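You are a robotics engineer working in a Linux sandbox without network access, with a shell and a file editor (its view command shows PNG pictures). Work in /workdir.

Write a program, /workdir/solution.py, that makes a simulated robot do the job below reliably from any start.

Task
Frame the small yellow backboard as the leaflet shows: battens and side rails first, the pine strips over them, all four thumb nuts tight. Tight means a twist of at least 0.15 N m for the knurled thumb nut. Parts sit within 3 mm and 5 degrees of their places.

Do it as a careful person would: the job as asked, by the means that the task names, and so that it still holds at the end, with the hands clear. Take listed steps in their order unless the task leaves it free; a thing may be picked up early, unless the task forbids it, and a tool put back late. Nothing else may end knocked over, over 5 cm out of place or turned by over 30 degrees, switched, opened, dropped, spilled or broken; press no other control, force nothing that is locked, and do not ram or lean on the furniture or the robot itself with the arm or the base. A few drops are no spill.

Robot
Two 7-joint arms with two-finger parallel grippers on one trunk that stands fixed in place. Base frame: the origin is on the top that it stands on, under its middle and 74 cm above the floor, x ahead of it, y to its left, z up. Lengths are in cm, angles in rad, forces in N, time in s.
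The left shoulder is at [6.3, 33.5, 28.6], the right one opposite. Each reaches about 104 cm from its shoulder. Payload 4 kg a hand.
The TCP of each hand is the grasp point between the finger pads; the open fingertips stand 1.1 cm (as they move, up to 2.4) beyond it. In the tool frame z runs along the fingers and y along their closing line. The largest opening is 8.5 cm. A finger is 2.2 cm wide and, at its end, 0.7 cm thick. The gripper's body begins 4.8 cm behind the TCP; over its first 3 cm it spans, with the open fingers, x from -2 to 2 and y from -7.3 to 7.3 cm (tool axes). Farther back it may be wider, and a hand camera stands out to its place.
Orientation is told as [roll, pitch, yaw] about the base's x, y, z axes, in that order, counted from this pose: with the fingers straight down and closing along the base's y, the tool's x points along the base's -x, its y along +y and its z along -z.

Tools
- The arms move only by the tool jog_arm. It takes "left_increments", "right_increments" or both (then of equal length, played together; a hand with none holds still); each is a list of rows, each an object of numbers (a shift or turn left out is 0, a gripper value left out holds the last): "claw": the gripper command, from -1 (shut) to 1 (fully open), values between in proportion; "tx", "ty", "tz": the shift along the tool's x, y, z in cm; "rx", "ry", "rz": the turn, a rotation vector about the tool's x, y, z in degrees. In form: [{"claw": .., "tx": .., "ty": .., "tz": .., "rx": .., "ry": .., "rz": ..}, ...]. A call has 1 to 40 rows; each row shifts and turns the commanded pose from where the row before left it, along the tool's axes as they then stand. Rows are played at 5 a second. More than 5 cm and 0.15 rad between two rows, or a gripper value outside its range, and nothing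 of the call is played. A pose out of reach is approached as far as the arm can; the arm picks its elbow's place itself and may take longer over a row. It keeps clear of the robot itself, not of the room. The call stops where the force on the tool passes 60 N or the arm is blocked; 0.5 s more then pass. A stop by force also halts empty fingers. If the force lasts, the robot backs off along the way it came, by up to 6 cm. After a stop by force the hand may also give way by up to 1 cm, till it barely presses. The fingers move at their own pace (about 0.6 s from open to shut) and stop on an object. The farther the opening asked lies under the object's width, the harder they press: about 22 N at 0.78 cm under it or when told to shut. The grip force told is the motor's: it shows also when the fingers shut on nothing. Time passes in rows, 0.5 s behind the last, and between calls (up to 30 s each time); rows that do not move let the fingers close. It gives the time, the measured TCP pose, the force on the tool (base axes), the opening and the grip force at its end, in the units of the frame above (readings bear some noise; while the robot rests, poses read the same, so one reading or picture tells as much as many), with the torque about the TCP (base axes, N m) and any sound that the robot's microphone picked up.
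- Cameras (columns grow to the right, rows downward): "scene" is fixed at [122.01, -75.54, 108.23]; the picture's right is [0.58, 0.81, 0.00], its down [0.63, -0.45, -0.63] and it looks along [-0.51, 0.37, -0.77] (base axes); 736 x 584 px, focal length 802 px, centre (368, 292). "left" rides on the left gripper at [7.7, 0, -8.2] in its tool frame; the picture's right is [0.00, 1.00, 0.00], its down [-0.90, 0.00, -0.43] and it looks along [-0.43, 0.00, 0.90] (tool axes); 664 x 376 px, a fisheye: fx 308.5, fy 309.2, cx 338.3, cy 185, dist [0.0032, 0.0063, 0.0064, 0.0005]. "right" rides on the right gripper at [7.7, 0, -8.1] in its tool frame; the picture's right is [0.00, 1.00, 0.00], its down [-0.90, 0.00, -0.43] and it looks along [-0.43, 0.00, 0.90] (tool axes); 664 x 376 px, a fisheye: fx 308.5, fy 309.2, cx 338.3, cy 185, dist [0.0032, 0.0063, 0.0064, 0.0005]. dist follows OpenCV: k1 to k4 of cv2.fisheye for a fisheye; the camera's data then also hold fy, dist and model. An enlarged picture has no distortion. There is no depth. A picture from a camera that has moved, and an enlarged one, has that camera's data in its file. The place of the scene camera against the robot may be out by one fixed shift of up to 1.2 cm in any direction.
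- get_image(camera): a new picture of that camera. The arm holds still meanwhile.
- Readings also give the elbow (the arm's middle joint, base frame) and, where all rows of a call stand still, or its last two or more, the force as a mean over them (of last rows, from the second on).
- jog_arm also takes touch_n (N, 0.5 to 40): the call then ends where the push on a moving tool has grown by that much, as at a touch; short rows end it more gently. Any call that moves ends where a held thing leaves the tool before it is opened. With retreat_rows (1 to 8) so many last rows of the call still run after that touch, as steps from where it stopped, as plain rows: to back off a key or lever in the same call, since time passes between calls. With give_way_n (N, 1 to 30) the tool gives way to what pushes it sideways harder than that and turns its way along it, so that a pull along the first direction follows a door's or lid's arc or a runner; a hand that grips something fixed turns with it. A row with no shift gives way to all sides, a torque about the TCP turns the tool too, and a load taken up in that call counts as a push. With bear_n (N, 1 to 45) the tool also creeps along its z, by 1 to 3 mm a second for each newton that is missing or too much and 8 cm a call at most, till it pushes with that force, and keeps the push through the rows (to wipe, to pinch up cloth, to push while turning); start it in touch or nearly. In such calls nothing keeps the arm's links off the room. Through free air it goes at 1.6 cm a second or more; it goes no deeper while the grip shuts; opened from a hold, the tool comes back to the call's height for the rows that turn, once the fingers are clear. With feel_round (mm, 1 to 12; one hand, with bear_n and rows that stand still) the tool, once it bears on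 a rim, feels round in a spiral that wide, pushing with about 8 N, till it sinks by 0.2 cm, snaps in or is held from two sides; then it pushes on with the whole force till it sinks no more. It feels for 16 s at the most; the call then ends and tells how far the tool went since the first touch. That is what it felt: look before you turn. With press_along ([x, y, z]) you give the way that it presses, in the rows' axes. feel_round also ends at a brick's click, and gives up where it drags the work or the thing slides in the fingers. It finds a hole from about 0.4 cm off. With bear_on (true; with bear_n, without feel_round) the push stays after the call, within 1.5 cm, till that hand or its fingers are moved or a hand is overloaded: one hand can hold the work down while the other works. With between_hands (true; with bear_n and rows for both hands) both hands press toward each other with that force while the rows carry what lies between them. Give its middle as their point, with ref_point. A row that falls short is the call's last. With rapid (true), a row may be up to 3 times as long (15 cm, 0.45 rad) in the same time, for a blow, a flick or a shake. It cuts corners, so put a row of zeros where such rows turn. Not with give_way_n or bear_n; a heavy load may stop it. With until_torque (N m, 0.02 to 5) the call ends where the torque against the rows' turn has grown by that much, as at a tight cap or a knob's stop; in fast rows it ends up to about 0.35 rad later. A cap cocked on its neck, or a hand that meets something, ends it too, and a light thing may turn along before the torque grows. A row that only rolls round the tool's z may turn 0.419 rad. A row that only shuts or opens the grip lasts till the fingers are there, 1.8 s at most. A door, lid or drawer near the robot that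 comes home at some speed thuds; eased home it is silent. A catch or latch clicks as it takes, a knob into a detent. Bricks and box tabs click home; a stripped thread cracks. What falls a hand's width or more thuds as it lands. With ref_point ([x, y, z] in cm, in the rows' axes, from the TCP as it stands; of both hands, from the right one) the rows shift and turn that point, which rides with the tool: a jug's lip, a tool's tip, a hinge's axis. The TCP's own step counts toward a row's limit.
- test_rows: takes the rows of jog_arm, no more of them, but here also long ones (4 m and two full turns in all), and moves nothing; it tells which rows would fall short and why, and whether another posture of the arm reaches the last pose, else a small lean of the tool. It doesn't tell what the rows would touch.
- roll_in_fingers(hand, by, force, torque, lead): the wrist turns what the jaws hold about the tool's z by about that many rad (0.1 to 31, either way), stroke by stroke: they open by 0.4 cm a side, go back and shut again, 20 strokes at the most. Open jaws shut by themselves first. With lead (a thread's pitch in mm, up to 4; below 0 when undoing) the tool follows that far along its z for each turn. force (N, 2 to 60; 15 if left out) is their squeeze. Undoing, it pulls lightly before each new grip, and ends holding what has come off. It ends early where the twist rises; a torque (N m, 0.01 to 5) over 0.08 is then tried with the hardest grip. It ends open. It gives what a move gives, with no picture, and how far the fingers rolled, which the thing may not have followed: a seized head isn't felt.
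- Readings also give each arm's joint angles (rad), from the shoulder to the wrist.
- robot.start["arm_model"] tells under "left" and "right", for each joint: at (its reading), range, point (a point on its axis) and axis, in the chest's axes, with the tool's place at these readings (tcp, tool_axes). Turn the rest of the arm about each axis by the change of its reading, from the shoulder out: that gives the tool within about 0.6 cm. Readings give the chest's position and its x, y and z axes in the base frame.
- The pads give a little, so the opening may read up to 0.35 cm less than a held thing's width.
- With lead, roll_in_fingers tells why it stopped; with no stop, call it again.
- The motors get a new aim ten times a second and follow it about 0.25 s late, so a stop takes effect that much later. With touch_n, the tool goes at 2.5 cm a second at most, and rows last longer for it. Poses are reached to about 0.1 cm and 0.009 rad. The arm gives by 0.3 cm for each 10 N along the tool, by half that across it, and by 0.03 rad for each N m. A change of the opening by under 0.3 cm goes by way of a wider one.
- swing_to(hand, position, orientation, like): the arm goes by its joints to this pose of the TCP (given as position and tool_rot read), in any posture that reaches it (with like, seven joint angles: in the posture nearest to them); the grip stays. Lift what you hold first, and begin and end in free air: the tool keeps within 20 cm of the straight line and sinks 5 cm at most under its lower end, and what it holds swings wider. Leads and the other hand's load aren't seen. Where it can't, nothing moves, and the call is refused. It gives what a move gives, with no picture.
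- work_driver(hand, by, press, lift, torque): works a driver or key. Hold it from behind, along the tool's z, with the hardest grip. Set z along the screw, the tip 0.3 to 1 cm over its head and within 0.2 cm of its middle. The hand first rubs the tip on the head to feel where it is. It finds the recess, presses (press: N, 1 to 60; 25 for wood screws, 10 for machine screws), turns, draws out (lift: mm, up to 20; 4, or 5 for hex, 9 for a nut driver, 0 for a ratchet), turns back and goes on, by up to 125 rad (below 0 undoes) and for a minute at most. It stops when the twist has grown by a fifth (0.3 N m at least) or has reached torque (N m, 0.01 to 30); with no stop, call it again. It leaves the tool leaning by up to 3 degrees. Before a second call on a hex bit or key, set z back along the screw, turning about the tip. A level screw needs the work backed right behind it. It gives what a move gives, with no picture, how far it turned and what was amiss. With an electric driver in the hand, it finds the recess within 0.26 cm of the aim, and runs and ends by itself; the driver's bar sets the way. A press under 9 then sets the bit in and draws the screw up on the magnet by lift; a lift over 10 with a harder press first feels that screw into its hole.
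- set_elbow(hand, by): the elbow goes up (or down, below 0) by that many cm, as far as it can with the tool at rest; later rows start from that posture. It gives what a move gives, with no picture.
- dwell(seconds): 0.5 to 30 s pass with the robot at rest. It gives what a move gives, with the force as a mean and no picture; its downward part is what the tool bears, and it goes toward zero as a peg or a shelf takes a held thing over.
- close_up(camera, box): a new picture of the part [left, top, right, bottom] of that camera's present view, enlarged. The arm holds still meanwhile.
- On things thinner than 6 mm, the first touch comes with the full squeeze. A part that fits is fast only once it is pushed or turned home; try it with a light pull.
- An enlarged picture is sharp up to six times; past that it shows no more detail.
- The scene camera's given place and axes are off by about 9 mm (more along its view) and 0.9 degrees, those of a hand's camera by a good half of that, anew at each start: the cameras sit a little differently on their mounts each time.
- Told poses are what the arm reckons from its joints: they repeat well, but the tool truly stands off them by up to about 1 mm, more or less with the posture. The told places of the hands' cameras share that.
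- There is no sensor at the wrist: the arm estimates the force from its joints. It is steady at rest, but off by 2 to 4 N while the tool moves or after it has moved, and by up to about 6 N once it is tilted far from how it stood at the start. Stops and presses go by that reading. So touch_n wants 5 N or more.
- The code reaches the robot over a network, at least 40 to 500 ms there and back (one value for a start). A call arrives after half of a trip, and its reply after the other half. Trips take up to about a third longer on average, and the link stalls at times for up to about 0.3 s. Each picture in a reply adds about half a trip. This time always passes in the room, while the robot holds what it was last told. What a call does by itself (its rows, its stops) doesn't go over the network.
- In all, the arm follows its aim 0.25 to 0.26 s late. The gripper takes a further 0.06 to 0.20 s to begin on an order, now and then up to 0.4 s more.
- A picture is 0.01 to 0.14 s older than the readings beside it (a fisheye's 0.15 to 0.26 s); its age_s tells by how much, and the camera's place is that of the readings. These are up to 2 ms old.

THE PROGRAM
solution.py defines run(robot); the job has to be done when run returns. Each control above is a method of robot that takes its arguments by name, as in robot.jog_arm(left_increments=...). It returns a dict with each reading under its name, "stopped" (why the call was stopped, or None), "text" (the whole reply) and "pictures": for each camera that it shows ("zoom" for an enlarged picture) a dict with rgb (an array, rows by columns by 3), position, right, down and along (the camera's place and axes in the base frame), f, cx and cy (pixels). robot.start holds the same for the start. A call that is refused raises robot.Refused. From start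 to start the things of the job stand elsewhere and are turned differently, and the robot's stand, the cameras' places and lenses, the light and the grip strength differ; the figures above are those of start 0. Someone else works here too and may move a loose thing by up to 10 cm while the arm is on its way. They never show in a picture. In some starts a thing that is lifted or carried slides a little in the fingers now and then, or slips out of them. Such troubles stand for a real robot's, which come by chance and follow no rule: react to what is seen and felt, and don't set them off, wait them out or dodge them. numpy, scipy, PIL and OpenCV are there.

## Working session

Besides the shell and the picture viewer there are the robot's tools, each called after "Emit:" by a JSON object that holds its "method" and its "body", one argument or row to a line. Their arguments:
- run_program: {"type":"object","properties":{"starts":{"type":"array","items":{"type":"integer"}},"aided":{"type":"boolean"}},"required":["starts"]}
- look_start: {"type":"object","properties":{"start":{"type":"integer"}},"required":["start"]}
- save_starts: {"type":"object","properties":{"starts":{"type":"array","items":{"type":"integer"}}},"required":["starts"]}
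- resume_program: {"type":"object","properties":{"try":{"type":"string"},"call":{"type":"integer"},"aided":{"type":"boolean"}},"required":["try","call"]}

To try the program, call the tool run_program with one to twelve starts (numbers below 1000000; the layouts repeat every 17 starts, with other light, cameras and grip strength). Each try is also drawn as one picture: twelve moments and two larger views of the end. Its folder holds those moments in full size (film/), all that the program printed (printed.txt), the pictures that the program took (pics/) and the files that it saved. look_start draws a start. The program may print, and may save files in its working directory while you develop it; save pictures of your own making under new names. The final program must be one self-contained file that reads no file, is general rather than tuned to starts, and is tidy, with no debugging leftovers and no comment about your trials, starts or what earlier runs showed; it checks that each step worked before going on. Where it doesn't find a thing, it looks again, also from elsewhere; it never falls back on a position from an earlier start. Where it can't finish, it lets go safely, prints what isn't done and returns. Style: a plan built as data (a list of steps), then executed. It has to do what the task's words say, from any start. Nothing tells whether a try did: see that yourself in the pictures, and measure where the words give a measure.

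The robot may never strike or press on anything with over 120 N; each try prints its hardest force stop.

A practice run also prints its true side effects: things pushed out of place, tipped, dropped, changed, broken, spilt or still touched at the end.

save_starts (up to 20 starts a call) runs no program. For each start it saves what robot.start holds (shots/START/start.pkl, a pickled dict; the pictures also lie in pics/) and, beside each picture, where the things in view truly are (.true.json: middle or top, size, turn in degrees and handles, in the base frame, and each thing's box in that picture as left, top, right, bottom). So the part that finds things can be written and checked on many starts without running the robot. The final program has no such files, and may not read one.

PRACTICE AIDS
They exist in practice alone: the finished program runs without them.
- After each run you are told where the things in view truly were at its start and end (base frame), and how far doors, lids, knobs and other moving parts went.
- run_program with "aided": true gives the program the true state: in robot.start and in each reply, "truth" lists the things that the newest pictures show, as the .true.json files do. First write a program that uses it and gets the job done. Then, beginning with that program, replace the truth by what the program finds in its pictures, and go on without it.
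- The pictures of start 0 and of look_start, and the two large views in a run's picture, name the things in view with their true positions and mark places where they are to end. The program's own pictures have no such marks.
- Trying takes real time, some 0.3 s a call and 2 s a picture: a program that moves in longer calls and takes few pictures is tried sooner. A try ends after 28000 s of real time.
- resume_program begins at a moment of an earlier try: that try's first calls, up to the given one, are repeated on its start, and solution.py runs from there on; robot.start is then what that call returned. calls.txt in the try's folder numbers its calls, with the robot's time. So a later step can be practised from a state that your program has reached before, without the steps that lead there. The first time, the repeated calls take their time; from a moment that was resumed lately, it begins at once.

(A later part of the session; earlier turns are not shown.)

```bash
cd /workdir; cat src/g_job.py
```

```text
# ---------------------------------------------------------------- the job

# Where the camera stands to look the table over: place, yaw, lean, roll.
SURVEY = [((52, -28, 38), 90, 0, 0), ((41, -20, 43), 180, -9, 0), ((29, -8, 40), 270, 0, -11),
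          ((52, -7, 36), 270, 0, 0), ((58, -21, 43), 180, 10, 0), ((85, -19, 43), 190, 22, 0),
          ((80, -30, 40), 130, 25, 0)]
HOME, HOME_JOINTS = [52, -26, 30], [0.15, 0.45, 0, 1.4, 0, 1.3, -1.7]
MIDDLE = (55, -20)  # where there is room to turn a held bar
ATTEMPTS = 10
GUARD = 9.0         # the push (N) that ends a move which should touch nothing
TIGHT = 0.28        # the twist (N m) that the nuts get
PITCH = 1.0         # of their thread (mm)
STUD = Shape()
STUD.rods.append((0, 0, 0.3, -0.95, -0.15, ROUND))
STUD.add_circle(np.zeros(3), 0.2, 1, ROUND, 16)


def viewpoint(place, yaw, lean=0, roll=0):
    return drawn_in(tool_pose(place, yaw, lean, roll) @ frame(place=-CAMERA))


def slot(step):
    """A part's place in the backboard's frame."""
    return shift(step.x, step.y, step.z) @ turn('z', step.turn)


def engagement(step):
    """How far over its place a part first meets its pegs."""
    kind = KINDS[step.kind]
    return (STUD_TOP if kind.stud_holes or step.kind == 'nut' else DOWEL_TOP) - step.z + kind.size[2] / 2


def handiest(poses, yaw=130):
    """The pose that leaves the last joint most room, with the camera away from the leaflet."""
    return min(poses, key=lambda pose: abs(posture(pose)[0, 3] - yaw))


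def upright(place):
    """The tool straight down at a place, turned so that the wrist has a whole stroke before it."""
    return handiest([tool_pose(place, yaw) for yaw in range(0, 360, 5)], 160)


class Job:
    def __init__(self, robot):
        self.hand = Hand(robot)
        self.board = self.work_board = None
        self.loose, self.done = [], []
        self.part = self.held = self.width = None   # the part in the hand, its pose there, its width

    # ---- what stands where

    def supports(self):
        return Boxes([TABLE] + (self.work_board.boxes() + self.board.boxes()[:1] if self.work_board else []))

    def obstacles(self, but=None, extra=()):
        """The pegs, the parts, the rest of the robot, and the slope where the leaflet stands."""
        if self.work_board is None:
            return Boxes([*ROBOT, LEFT_HAND])
        leaflet = (self.work_board.pose @ shift(y=WORK_BOARD_SIZE[1] / 2 + 3.5) @ turn('x', -18) @ shift(0, 6, 13),
                   np.array([30.0, 6.0, 15.0]))
        boxes = [box for part in self.loose if part is not but for box in part.boxes()[:4]]
        return Boxes([*boxes, *self.board.boxes()[1:], *ROBOT, LEFT_HAND, leaflet, *extra])

    def occluders(self, but=None):
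        things = [thing for thing in self.loose + [self.board] if thing is not but and thing.score > 0]
        return [box for thing in things for box in thing.boxes()] + ROBOT

    def missing(self):
        kinds = [step.kind for step in PLAN if step.action == 'fit' and step not in self.done]
        for part in self.loose + ([self.part] if self.hand.holding else []):
            if part.score > 0 and part.kind in kinds:
                kinds.remove(part.kind)
        return kinds

    def rest(self, part, views):
        """Moves the part along the line of sight till it touches the surface that it is nearest to."""
        lowest = apply(part.pose, part_points(part))[:, 2].min()
        if not self.lay_level(part, views) and lowest < FACE + 0.45:
            floor = min((0, WORK_BOARD_SIZE[2], FACE), key=lambda height: abs(height - lowest))
            sight = part.place - np.mean([view.pose[:3, 3] for view in views], axis=0)
            part.pose = frame(place=sight * (floor - lowest) / sight[2]) @ part.pose

    def lay_level(self, part, views):
        """Lays the part's pose level on what is under it; returns whether the views agree with that."""
        _, width, height = KINDS[part.kind].size
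        if tilt(part.pose) < 35:
            roll = 180 * (part.kind == 'nut' and part.pose[2, 2] < 0)
        elif tilt(part.pose) > 70 and part.kind != 'nut':
            roll, height = 90, width
        else:
            return False
        lying = apply(part.pose, part.shape.core)
        floor = 0.0
        for board, size in ((self.work_board, WORK_BOARD_SIZE), (self.board, BACKBOARD_SIZE)):
            beyond = (abs(apply(invert(board.pose), lying)[:, :2]) - np.array(size[:2]) / 2).max(axis=1)
            if beyond[len(beyond) // 2] < 0:
                floor = board.place[2]
            elif beyond.min() < 1.0:
                return False
        eye = views[-1].pose[:3, 3]
        place = eye + (part.place - eye) * (floor + height / 2 - eye[2]) / (part.place[2] - eye[2])
        level = Thing(part.kind, part.shape, frame(place=place) @ turn('z', heading(part.pose)) @ turn('x', roll))
        freedom = np.array([3, 0.04, 3, 0.002, 0.3, 0.002]) if roll == 90 else LEVEL * (1, 1, 2, 1, 1, 1)
        if fit(level, views, FINE, freedom, self.occluders(part)) > part.score - 0.05:
            part.pose, part.score = level.pose, level.score
        return part.pose is level.pose

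    def search(self, views, heights=(2.3,)):
        """Seeks the missing parts in the views; each one found replaces a doubted one."""
        known = [part for part in self.loose if part.score > 0]
        known += [Thing('nut', SHAPES['nut'], self.board.pose @ slot(step) @ shift(z=0.9))
                  for step in self.done if step.kind == 'nut']
        found = find_parts(views, self.missing(), known, self.board, heights)
        for part in found:
            doubted = [old for old in self.loose if old.score == 0 and old.kind == part.kind]
            if doubted:
                self.loose.remove(min(doubted, key=lambda old: norm(old.place - part.place)))
            self.loose.append(part)
            self.rest(part, views)
        return found

    def recheck(self, parts, views):
        """Measures the parts anew, and doubts those that are no longer where they were."""
        for part in parts:
            others, freedom = self.occluders(part), LOOSE * (1, 1, 1, 0.4, 0.4, 1)
            steady, *tries = (Thing(part.kind, part.shape, part.pose @ turn('x', roll))
                              for roll in ((0, 0, 180) if part.kind == 'nut' else (0, 0)))
            fit(steady, views, COARSE[2:], STEADY, others)
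            fit(steady, views, FINE[2:], freedom, others)
            for free in tries:
                fit(free, views, COARSE, freedom, others)
            fresh = max(steady, *tries, key=lambda thing: thing.score + 0.03 * (thing is steady))
            if fresh.score > LIKELY:
                part.pose, part.score = fresh.pose, fresh.score
                self.rest(part, views)
            else:
                part.score = 0

    def survey(self, attempt=0):
        """Looks the whole table over, at each attempt from other places, and finds everything anew."""
        aside = (0, 0, 0) if attempt == 0 else (attempt % 3 * 1.5, 2 * (-1) ** attempt, -2)
        twist = 12 * (-1) ** attempt * (attempt > 0)
        views = []
        for place, yaw, lean, roll in SURVEY:
            self.travel(viewpoint(np.add(place, aside), yaw + twist, lean, roll), WIDE_OPEN)
            views.append(self.hand.look(WIDE))
        if self.board is None:
            self.calibrate(views)
        elif not self.refit_board(views):
            self.find_board(views)
        others = self.board.boxes() + ROBOT
        if self.work_board is None or fit(self.work_board, views, COARSE, LEVEL, others) < FOUND:
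            self.work_board = find_work_board(views, others) or self.work_board
        if self.work_board is None:
            raise Setback('the work board was not found')
        self.loose = []
        self.search(views, (2.3, 3.5, 4.8, 6.0, 7.2))
        if not self.done:
            fit_mount([self.board] + [part for part in self.loose if tilt(part.pose) < 0.5], views, self.hand.mount)

    def calibrate(self, views):
        """Finds the backboard, and from several sightings of it, how the camera really sits."""
        sightings = {}
        for error in (0, -1, 1, -2, 2):
            for view in views:
                board = view not in sightings and find_backboard(view, BACKBOARD, [FACE + error])
                if board and board.score > 0.68:
                    sightings[view] = board
            if len(sightings) >= 3:
                break
        if len(sightings) < 2:
            raise Setback('the backboard was not found')
        self.board = agree(list(sightings.items()), self.hand.mount)
        fit_mount([self.board], views, self.hand.mount)
        rate(self.board, views)

    def refit_board(self, views):
        board = Thing('backboard', self.board.shape, self.board.pose)
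        if fit(board, views, COARSE, LEVEL * (1, 1, 3, 1, 1, 1), self.occluders(self.board)) > FOUND:
            self.board = board
        return self.board is board

    def find_board(self, views):
        boards = [find_backboard(view, self.board.shape, FACE + np.array([0, 1.8, 3.0])) for view in views]
        boards = [board for board in boards if board]
        if not boards:
            raise Setback('the backboard was not found')
        best = max(boards, key=lambda board: board.score)
        level = shift(*best.place[:2], FACE) @ turn('z', heading(best.pose))
        self.board.pose = nearest_twin(level, self.board.pose)
        self.refit_board(views)

    def overlook(self, twist=0):
        """Measures the backboard from above, and seeks it if it has been moved."""
        yaw = 180 + twist if twist else np.clip(heading(self.hand.pose @ DOWN) % 360, 80, 280)
        place = self.board.place + (0, 0, 33) + 9 * tool_pose((0, 0, 0), yaw)[:3, 0]
        self.travel(viewpoint(place, yaw), None if self.hand.holding else WIDE_OPEN)
        view = self.hand.look(WIDE)
        if self.hand.holding:
            view.gripper += self.part.shape.boxes_at(self.hand.pose @ self.held)
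        if not self.refit_board([view]):
            self.find_board([view])
        return view

    def glance(self, step, twist):
        """The step's part if one look shows it on its pegs, and how far its highest end stands over its place."""
        nut, view = step.kind == 'nut', self.overlook(twist)
        place = self.board.pose @ slot(step)
        if nut:
            self.travel(swing(place[:3, 3], twist) @ upright(place[:3, 3]) @ shift(-1.5, 0, -6.5), WIDE_OPEN)
            view = self.hand.look(CLOSE)
            tries = [Thing('nut', SEATED_NUT, place), Thing('nut', SHAPES['nut'], place @ shift(z=0.6))]
        else:
            tries = [Thing(step.kind, SHAPES[step.kind], place @ shift(z=z) @ turn('y', pitch))
                     for z, pitch in ((0, 0), (-1.2, 0), (0.8, -3), (0.8, 3), (engagement(step), 0))]
        freedom, others = LOOSE * (1, 1, 1, 0.1, 0.1 if nut else 0.2, 0.3), [] if nut else self.occluders()
        for part in tries:
            if fit(part, [view], COARSE[1:], freedom, others) > 0.85 and not nut:
                break
        part = max(tries, key=lambda part: part.score)
        error = to_twist(invert(place) @ part.pose)
        if part.score < 0.6 or norm(error[:2]) > 0.7 or error[2] < -0.5 or norm(error[3:]) > 0.2:
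            return None, np.inf
        return part, error[2] + (0 if nut else abs(error[4]) * KINDS[step.kind].size[0] / 2)

    def sight(self, step):
        """The step's part if it is on its pegs, and whether it is right down; a doubt gets more looks."""
        seen = None
        for twist in (0, -50, 50):
            part, gap = self.glance(step, twist)
            if gap < (0.35 if step.kind == 'nut' else 0.75):
                return part, True
            seen = seen or part
        return seen, False

    # ---- moving about

    def route(self, goal, opening):
        """Poses that lead to the goal clear of everything, no higher over things than it takes."""
        start = self.hand.pose
        points = gripper_points(round(max(self.hand.opening, opening or 0), 1))[::2]
        if self.hand.holding:
            points = np.vstack([points, apply(self.held, part_points(self.part))])
        around = self.supports(), self.obstacles()

        def room(pose):
            return min(boxes.clearance(apply(pose, points)) for boxes in around)

        def is_clear(first, last):
            return all(room(pose) > need for pose in stages(first, last))

        poses = plan_low_way(start, goal, room) if self.hand.holding and self.part.kind == 'nut' else None
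        if poses:
            return poses
        need = min(1.0, room(start) - 0.1, room(goal) - 0.1)
        for rise, round_about in sorted(itertools.product((0, 1.5, 3, 4.5, 6, 8, 11, 15, 20), (0, 5)), key=sum):
            height = min(start[2, 3], goal[2, 3]) + rise
            poses = [drawn_in(shift(z=height - pose[2, 3]) @ pose) if height > pose[2, 3] + 0.01 else pose
                     for pose in (start, goal)]
            if round_about:
                poses[1:1] = [frame(pose[:3, :3], (*MIDDLE, pose[2, 3])) for pose in poses]
            if in_reach(poses[1:-1]).all() and all(map(is_clear, poses, poses[1:])):
                return [pose for pose in poses if pose is not start and pose is not goal] + [goal]
        raise Setback('there is no clear way for the hand')

    def travel(self, goal, opening=None):
        hand = self.hand
        hand.lift_elbow()
        hand.move(*self.route(goal, opening), opening=opening)
        if 0.6 < norm(hand.pose[:3, 3] - goal[:3, 3]) < 4.0:
            hand.move(goal)
        if norm(hand.pose[:3, 3] - goal[:3, 3]) > 2.0:
            raise Setback('the arm fell short')

    def swing_home(self):
        self.hand.call('swing_to', hand='right', position=HOME, orientation=[0, 0, np.pi / 2], like=HOME_JOINTS)

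    def go_home(self):
        """Brings the empty hand high over the work, with the arm in its usual posture."""
        hand = self.hand
        with contextlib.suppress(Setback):
            self.travel(tool_pose(HOME, 90), WIDE_OPEN)
        if hand.pose[2, 3] < HOME[2] - 2:
            hand.rise(HOME[2] - hand.pose[2, 3], step=3)
        self.swing_home()

    def get_ready(self):
        """Parks the left hand high up beside the leaflet and brings the right one over the work."""
        hand = self.hand
        hand.call('jog_arm', **{
            side + '_increments': [{'tz': float(hand.pose_of(side)[2, 3] - height) / 8}] * 8
            for side, height in (('left', 40), ('right', 38))})
        left = hand.pose_of('left')
        way = left[:3, :3].T @ (LEFT_PARK - left[:3, 3])
        count = int(norm(way) / 4) + 1
        hand.call('jog_arm', left_increments=[dict(zip(('tx', 'ty', 'tz'), map(float, way / count)))] * count)
        self.swing_home()

    def free_hand(self):
        """Lays down what the hand holds, where it is if no better place is to be had, and draws the hand up."""
        hand = self.hand
< truncated lines 303-393 >
... shove).pose
            if looked_from is None or norm(looked_from[:3, 3] - pose[:3, 3]) > 5:
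                found = self.look_closely(part, pose)
                looked_from, part = (pose, found) if found else (None, self.look_around(part))
            elif shove and part.score > LIKELY:
                self.shove(part, shove)
                looked_from, shoves = None, shoves + 1
            elif grasp:
                return part, grasp
            else:
                break
        raise Setback(f'there is no way to take the {part.kind}')

    def draw_clear(self, part):
        """Draws a gripped bar lengthwise away from the arm's foot, if its end lies under that."""
        foot, points, along = Boxes(ROBOT), apply(part.pose, part_points(part)), part.pose[:3, 0] * (1, 1, 0)
        if part.kind != 'nut' and foot.clearance(points) < -0.7:
            ways = [length * np.sign(along @ (part.place - SHOULDER)) * along for length in np.arange(1, 8, 0.5)]
            way = next((way for way in ways if foot.clearance(points + way) > 0.2), ways[0])
            self.hand.move(frame(place=way + (0, 0, 0.2)) @ self.hand.pose, step=0.5, touch_n=GUARD)

    def pick(self, part):
        """Takes the part, lifts it, and looks how it lies in the fingers."""
        hand = self.hand
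        part, grasp = self.size_up(part)
        self.travel(approach(grasp.pose, 3.0), grasp.opening)
        hand.settle(approach(grasp.pose, 3.0), 0, 0.08 if part.kind == 'nut' else 0.15)
        if hand.move(grasp.pose, step=0.6, touch_n=GUARD) and hand.pose[2, 3] > grasp.pose[2, 3] + 0.4:
            raise Setback(f'the fingers met something on the way to the {part.kind}')
        self.held = invert(hand.pose) @ grasp.pose @ grasp.held
        hand.pinch(retreat(grasp.opening) > 0)
        if hand.opening < grasp.width - 0.6:
            raise Setback(f'the fingers missed the {part.kind}')
        self.loose.remove(part)
        self.part, self.width, hand.holding = part, grasp.width, True
        self.draw_clear(part)
        gripped_at, nut = hand.pose, part.kind == 'nut'
        hand.rise(1.5, step=0.3)
        if not nut:
            hand.rise(1.5 if is_handy(part, self.held) else 2.9, step=0.8)
        if self.measure_held(hand.look(CLOSE if nut else TALL)):
            askew = not nut and abs(self.held[1, 0]) > 0.11
        else:
            askew = hand.opening > grasp.width + 0.13
        if askew:
            self.let_down(gripped_at)
            raise Setback(f'the {part.kind} sits askew in the fingers')

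    def measure_held(self, view):
        """Finds the part in the fingers again, in case it has slid; returns it if it is seen."""
        kind, tool = self.part.kind, self.hand.pose
        if self.hand.opening < 0.6:
            self.hand.holding = False
            raise Setback(f'the {kind} slipped out of the fingers')
        if kind == 'nut':
            freedom = np.array([0.4, 0.4, 0.3, 0.1, 0.1, 0.01])
            starts = [move @ self.held for move in (np.eye(4), shift(-0.5), shift(0.5), shift(z=0.5))]
            starts += [frame(place=self.held[:3, 3]) @ turn('y', pitch) @ frame(self.held[:3, :3])
                       for pitch in (-20, 20, -45, 45)]
        else:
            freedom = np.array([0.6, 0.15, 0.4, 0.02, 0.08, 0.03])
            starts = [turn('y', pitch) @ self.held @ turn('z', yaw)
                      for yaw in (0, -3.5, 3.5, -7, 7) for pitch in (0, -10, 10)]
            starts += [self.held @ turn('x', roll) for roll in (-12, 12) if self.hand.opening > self.width + 0.1]
            starts += [self.held @ shift(slide) for slide in sorted(np.r_[-10:0, 1:11], key=abs)]
        tries = []
        for start in starts:
            part = Thing(kind, self.part.shape if kind == 'nut' else self.part.shape.without(END), tool @ start)
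            if fit(part, [view], COARSE[1:] + FINE[-1:], freedom) > 0.8 and not tries:
                break
            tries.append(part)
        else:
            part = max(tries, key=lambda part: rate(Thing(kind, self.part.shape, part.pose), [view]) + part.score
                       + 0.2 * (part is tries[0]) - 0.03 * norm(part.place - tries[0].place))
        if part.score < 0.6:
            return None
        self.held = invert(tool) @ part.pose
        return part

    def set_down(self):
        """Lays the held part flat on a free spot of the work board."""
        hand, part = self.hand, self.part
        obstacles = self.obstacles(extra=self.board.boxes()[:1])
        landings = plan_landings(part, self.held, self.width, self.work_board, obstacles, hand.pose)
        pose = next((pose for pose in itertools.islice(landings, 0, 200, 10)
                     if hand.can_follow(shift(z=3) @ pose, pose)), None)
        if pose is None:
            raise Setback(f'there is no room to lay the {part.kind} down')
        self.travel(shift(z=1.2 if part.kind == 'nut' else 2.5) @ pose)
        self.let_down(pose)

    def let_down(self, pose):
        """Lowers the held part to a pose of the tool, or till it touches, and lets go of it."""
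        hand, part = self.hand, self.part
        hand.move(pose, step=0.5, touch_n=6.0)
        lying = hand.pose @ self.held
        hand.let_go(hand.opening + 1.4)
        hand.move(hand.pose @ shift(z=-3.0), shift(z=2) @ hand.pose @ shift(z=-3.0), step=1.0)
        flat = shift(*lying[:2, 3], WORK_BOARD_SIZE[2] + KINDS[part.kind].size[2] / 2) @ turn('z', heading(lying))
        part.pose = flat if tilt(lying) < 70 else lying
        self.loose.append(part)

    def take(self, step):
        """Ends with a part for the step in the hand, gripped fit to be put in its place."""
        self.pick(self.choose(step))
        for _ in range(4):
            if is_handy(self.part, self.held):
                return
            self.set_down()
            self.pick(self.part)
        raise Setback(f'the {step.kind} does not come to lie flat')

    # ---- putting a part in its place

    def seats(self, step):
        """The tool's poses that hold the part in its place, one for each way round."""
        place = self.board.pose @ slot(step)
        held = self.held if self.held[2, 2] < 0 else self.held @ turn('x', 180)
        return [place @ turn('z', angle) @ invert(held) for angle in range(0, 360, 5 if step.kind == 'nut' else 180)]

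    def line_up(self, step):
        """Looks at the held part and its pegs in one picture; returns the tool's pose for its place."""
        hand, nut = self.hand, step.kind == 'nut'
        rise = STUD_TOP + 1.0 - step.z + KINDS[step.kind].size[2] / 2
        for _ in range(3):
            inward = self.board.pose[:3, :3] @ np.array([-step.x, -step.y, 0]) / np.hypot(step.x, step.y)
            seat = handiest(self.seats(step), 160 if nut else 130)
            self.travel(frame(place=(0, 0, rise) + (-1.8 * seat[:3, 0] if nut else 3.6 * inward)) @ seat)
            view = hand.look(CLOSE if nut else TALL)
            part = self.measure_held(view)
            if part is None or not is_handy(part, self.held):
                raise Setback(f'the {step.kind} has shifted in the fingers')
            if nut:
                expected = self.board.pose @ shift(step.x, step.y, STUD_TOP)
                thing = Thing('stud', STUD, expected)
                fit(thing, [view], FINE, np.array([0.3, 0.3, 0.03, 0.002, 0.002, 0.01]), part.boxes())
            else:
                expected = self.board.pose
                thing = Thing('backboard', self.board.shape, expected)
                fit(thing, [view], COARSE[2:], np.array([0.3, 0.3, 0.1, 0.002, 0.002, 0.004]),
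                    part.boxes() + self.occluders(self.board))
            if thing.score > (0.2 if nut else 0.4) and norm(thing.place - expected[:3, 3]) < 0.4:
                seat = max(self.seats(step), key=lambda pose: pose[:3, 0] @ seat[:3, 0])
                return thing.pose @ invert(expected) @ seat
            self.overlook()
        raise Setback('the pegs are not seen where they should be')

    def hover(self, step, lever, tolerance):
        """Brings the held part just over its pegs; returns the tool's height for its place."""
        hand, seat = self.hand, self.line_up(step)
        above = shift(z=engagement(step) + 0.4) @ seat
        hand.move(shift(z=hand.pose[2, 3] - above[2, 3]) @ above, above, step=0.8)
        hand.settle(above, lever, tolerance)
        return seat[2, 3]

    def press_home(self, step, floor):
        """Pushes the held bar down till the tool is at this height; returns whether it is on its pegs.

        A bar that goes between two others is shaken lengthwise while its ends pass their edges.
        """
        hand, kind = self.hand, KINDS[step.kind]
        along = (self.board.pose @ slot(step))[:3, 0]
        for _ in range(3):
            gap, sways, poses = hand.pose[2, 3] - floor, itertools.cycle((0.3, 0, -0.3, 0)), [hand.pose]
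            height = gap
            while height > -0.2:
                between_edges = kind.stud_holes is None and abs(height - kind.size[2]) < 0.4
                height -= 0.07 if between_edges else 0.3
                poses.append(frame(place=between_edges * next(sways) * along + (0, 0, height - gap)) @ poses[0])
            hand.jog(rows_through(poses), touch_n=15.0)
            if hand.pose[2, 3] - floor > 0.3:
                hand.bear_down(18.0, 8, feel_round=3.0)
            if hand.pose[2, 3] - floor < 0.3:
                break
        return hand.pose[2, 3] - floor < engagement(step) - 0.45

    def release(self):
        self.hand.let_go(3.9)
        self.hand.rise(4.0)

    def slide_on(self, step):
        """Pushes the held bar down over its pegs and lets go of it."""
        kind = KINDS[step.kind]
        for _ in range(3):
            floor = self.hover(step, kind.stud_holes or kind.dowel_holes, 0.06)
            with contextlib.suppress(Setback):
                if not self.press_home(step, floor):
                    self.hand.rise(1.2, step=0.5)
                    continue
            return self.release()
        raise Setback(f'the {step.kind} does not go over its pegs')

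    def press_again(self, step, bar):
        """Grips a bar that hangs on its pegs and pushes it down."""
        hand = self.hand
        reach = TIP + 0.4 - KINDS[step.kind].size[2] / 2
        pose = handiest([tool_pose(bar.place + (0, 0, reach), heading(bar.pose) + half) for half in (0, 180)])
        self.travel(shift(z=4) @ pose, 4.4)
        hand.move(pose, step=0.6, touch_n=GUARD)
        hand.pinch(False)
        place = self.board.pose @ slot(step)
        amends = place @ invert(shift(*bar.place[:2], place[2, 3]) @ turn('z', heading(bar.pose)))
        ends = apply(bar.pose, bar.shape.core[[0, -1]])
        if abs(apply(amends, ends) - ends).max() > 0.25:
            hand.move(amends @ hand.pose, step=0.2)
        self.press_home(step, hand.pose[2, 3] - bar.place[2] + place[2, 3])
        self.release()

    def run_down(self, step):
        """Turns the nut between the fingers down its stud till it is tight, and lets go of it."""
        hand = self.hand
        hand.holding = False
        for _ in range(6):
            tight = hand.call('roll_in_fingers', hand='right', by=31, force=15, torque=TIGHT, lead=PITCH)
            if hand.opening < 2.6:
                hand.let_go(3.6)
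                hand.unwind()
                break
            hand.unwind()
            if tight:
                return self.release()
            hand.lift_elbow()
            hand.move(tool_pose((*hand.pose[:2, 3], self.board.place[2] + step.z + TIP - 0.1),
                                heading(hand.pose @ DOWN)), step=0.5)
        raise Setback('the nut does not get tight')

    def screw_on(self, step):
        """Sets the held nut on its stud and turns it down."""
        hand = self.hand
        for _ in range(3):
            floor = self.hover(step, 0, 0.04)
            hand.bear_down(5.0, 6)
            if hand.pose[2, 3] - floor > engagement(step) - 0.15:
                hand.bear_down(8.0, 5, feel_round=3.0)
            if 0.3 < hand.pose[2, 3] - floor < engagement(step) - 0.15:
                return self.run_down(step)
            hand.rise(floor + engagement(step) + 1.0 - hand.pose[2, 3], step=0.5)
        raise Setback('the nut does not go onto its stud')

    def tighten(self, step, nut):
        """Grips a nut that is on its stud and turns it on."""
        pose = upright(nut.place + (0, 0, TIP - 0.3))
        self.travel(shift(z=2.5) @ pose, 4.2)
        self.hand.settle(shift(z=2.5) @ pose, 0, 0.1)
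        self.hand.move(pose, step=0.6, touch_n=GUARD)
        self.run_down(step)

    # ---- the steps

    def carry_out(self, step, attempt):
        """One attempt at a step.  After a failed one, the part may be anywhere, in its place too."""
        nut, part = step.kind == 'nut', None
        if attempt:
            self.free_hand()
            self.go_home()
        if step.action == 'tighten':
            part, _ = self.sight(step)
            if part is None:
                raise Setback('the nut is not on its stud')
            self.tighten(step, part)
        else:
            if attempt and self.work_board:
                part, _ = self.sight(step)
            if part is None:
                if attempt or self.work_board is None:
                    self.survey(attempt)
                self.take(step)
                (self.screw_on if nut else self.slide_on)(step)
        for _ in range(3):
            part, down = self.sight(step)
            if down:
                return
            if part is None:
                break
            (self.tighten if nut else self.press_again)(step, part)
        raise Setback(f'the {step.kind} does not sit in its place')

    def see_to(self, step):
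        """Tries a step till it has worked; returns whether it has."""
        for attempt in range(ATTEMPTS):
            try:
                self.carry_out(step, attempt)
            except FAILURES as failure:
                print(f'{step.action} {step.kind}: {failure}')
                continue
            if step.action == 'fit':
                self.board.shape = self.board.shape.joined(SHAPES[step.kind], slot(step))
            self.done.append(step)
            return True
        return False

    def withdraw(self):
        """Leaves the hand empty and clear of the work."""
        for _ in range(3):
            try:
                self.free_hand()
                return self.go_home()
            except FAILURES as failure:
                print(f'withdrawing: {failure}')


def run(robot):
    job = Job(robot)
    try:
        job.get_ready()
        all(job.see_to(step) for step in PLAN)
    except Setback as setback:
        print(f'getting ready: {setback}')
    job.withdraw()
    left = [f'{step.action} {step.kind}' for step in PLAN if step not in job.done]
    print('Not done: ' + ', '.join(left) if left else 'The backboard is framed and all four nuts are tight.')
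```

```bash
cd /workdir; sed -n 300,396p src/g_job.py
```

```text
    def free_hand(self):
        """Lays down what the hand holds, where it is if no better place is to be had, and draws the hand up."""
        hand = self.hand
        if hand.holding:
            with contextlib.suppress(Setback):
                return self.set_down()
        if hand.holding:
            self.let_down(shift(z=-apply(hand.pose @ self.held, part_points(self.part))[:, 2].min()) @ hand.pose)
        elif hand.pose[2, 3] < 12:
            hand.let_go(max(hand.opening, 3.4))
            hand.move(approach(hand.pose, 5), step=1.5)

    # ---- taking a part

    def grasps(self, part):
        return plan_grasps(part, self.supports(), self.obstacles(part), self.hand.pose)

    def grasp_for(self, part):
        for grasp in itertools.islice(self.grasps(part), 25):
            if self.hand.can_follow(lookout(grasp.pose), approach(grasp.pose, 3), grasp.pose):
                return grasp
        return None

    def choose(self, step):
        """The part of the step's kind that is handiest to take; a nut on a stud is not pulled at."""
        place = apply(self.board.pose, (step.x, step.y, step.z))
        parts = [part for part in self.loose if part.kind == step.kind and part.score > 0
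                 and not (part.kind == 'nut' and norm(part.place - place) < 1.0)]
        if not parts:
            raise Setback(f'no {step.kind} is in sight')
        return min(parts, key=lambda part: next((grasp.cost for grasp in self.grasps(part)), 99)
                   + norm(part.place - place) / 30)

    def look_closely(self, part, pose):
        """Measures the part from over a tool pose; returns it, or the one found in its stead, if any."""
        self.travel(lookout(pose), WIDE_OPEN)
        if self.hand.wrist_is_over:
            self.go_home()
            self.travel(lookout(pose), WIDE_OPEN)
        views = [self.hand.look(TALL)]
        if part.kind == 'nut' and tilt(part.pose) > 8:
            twists = (-70, 70) if posture(pose)[0, 3] > 180 else (70, -70)
            others = [shift(z=4) @ swing(part.place, twist) @ lookout(pose) for twist in twists]
            for other in [other for other in others if in_reach(other)[0]][:1]:
                self.travel(other)
                views.append(self.hand.look(TALL))
        near = [other for other in self.loose if other is part
                or other.score > 0 and Boxes(other.boxes()).clearance([part.place]) < 5
                and views[0].shows(apply(other.pose, other.shape.core)).mean() > 0.7]
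        self.recheck(near, views)
        return next((other for other in [part] + self.search(views) if other.kind == part.kind and other.score), None)

    def look_around(self, part):
        """Seeks a part that is not where it was thought to be, from the nearest of the high viewpoints."""
        self.travel(viewpoint(*min(SURVEY, key=lambda entry: norm((entry[0] - part.place)[:2]))), WIDE_OPEN)
        for other in self.search([self.hand.look(WIDE)]):
            if other.kind == part.kind:
                return other
        raise Setback(f'the {part.kind} is no longer where it was')

    def shove_for(self, part, grasp):
        """A shove that makes the part easier to take, if it needs one and there is one."""
        cost, shove = grasp.cost if grasp else np.inf, None
        if cost > AWKWARD and part.kind != 'nut' and norm(part.place - SHOULDER) > 82:
            shove = plan_hook(part, cost, self.supports(), self.obstacles(part), self.hand.pose)
        if cost > HOPELESS and not shove:
            edges = [board.boxes()[0] for board in (self.work_board, self.board)
                     if board.place[2] > part.place[2] - 0.15]
            shove = plan_drag(part, self.work_board, self.supports(), self.obstacles(part, edges))
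        return shove

    def shove(self, part, shove):
        """Draws the part along with the shut fingers, set on top of it or hooked behind it."""
        hand = self.hand
        self.travel(shift(z=2.5) @ shove.pose, 0.0)
        hand.move(shove.pose, step=0.4, touch_n=6.0)
        rows = rows_through([frame(place=share * shove.way) @ hand.pose
                             for share in np.linspace(0, 1, int(norm(shove.way) / 0.3) + 2)])
        if shove.on_top:
            hand.jog(rows, bear_n=6.0, press_along=(-hand.pose[2, :3]).tolist())
        else:
            hand.jog(rows, touch_n=GUARD)
        hand.rise(3.0)
        part.pose = shove.result

    def size_up(self, part):
        """Looks closely at the part, and first shoves it if need be; returns it and its grasp."""
        looked_from, shoves = None, 0
        for _ in range(14):
            grasp = self.grasp_for(part)
            shove = self.shove_for(part, grasp) if shoves < 3 else None
            if not (grasp or shove):
                break
            pose = (grasp or shove).pose
            if looked_from is None or norm(looked_from[:3, 3] - pose[:3, 3]) > 5:
                found = self.look_closely(part, pose)
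                looked_from, part = (pose, found) if found else (None, self.look_around(part))
```

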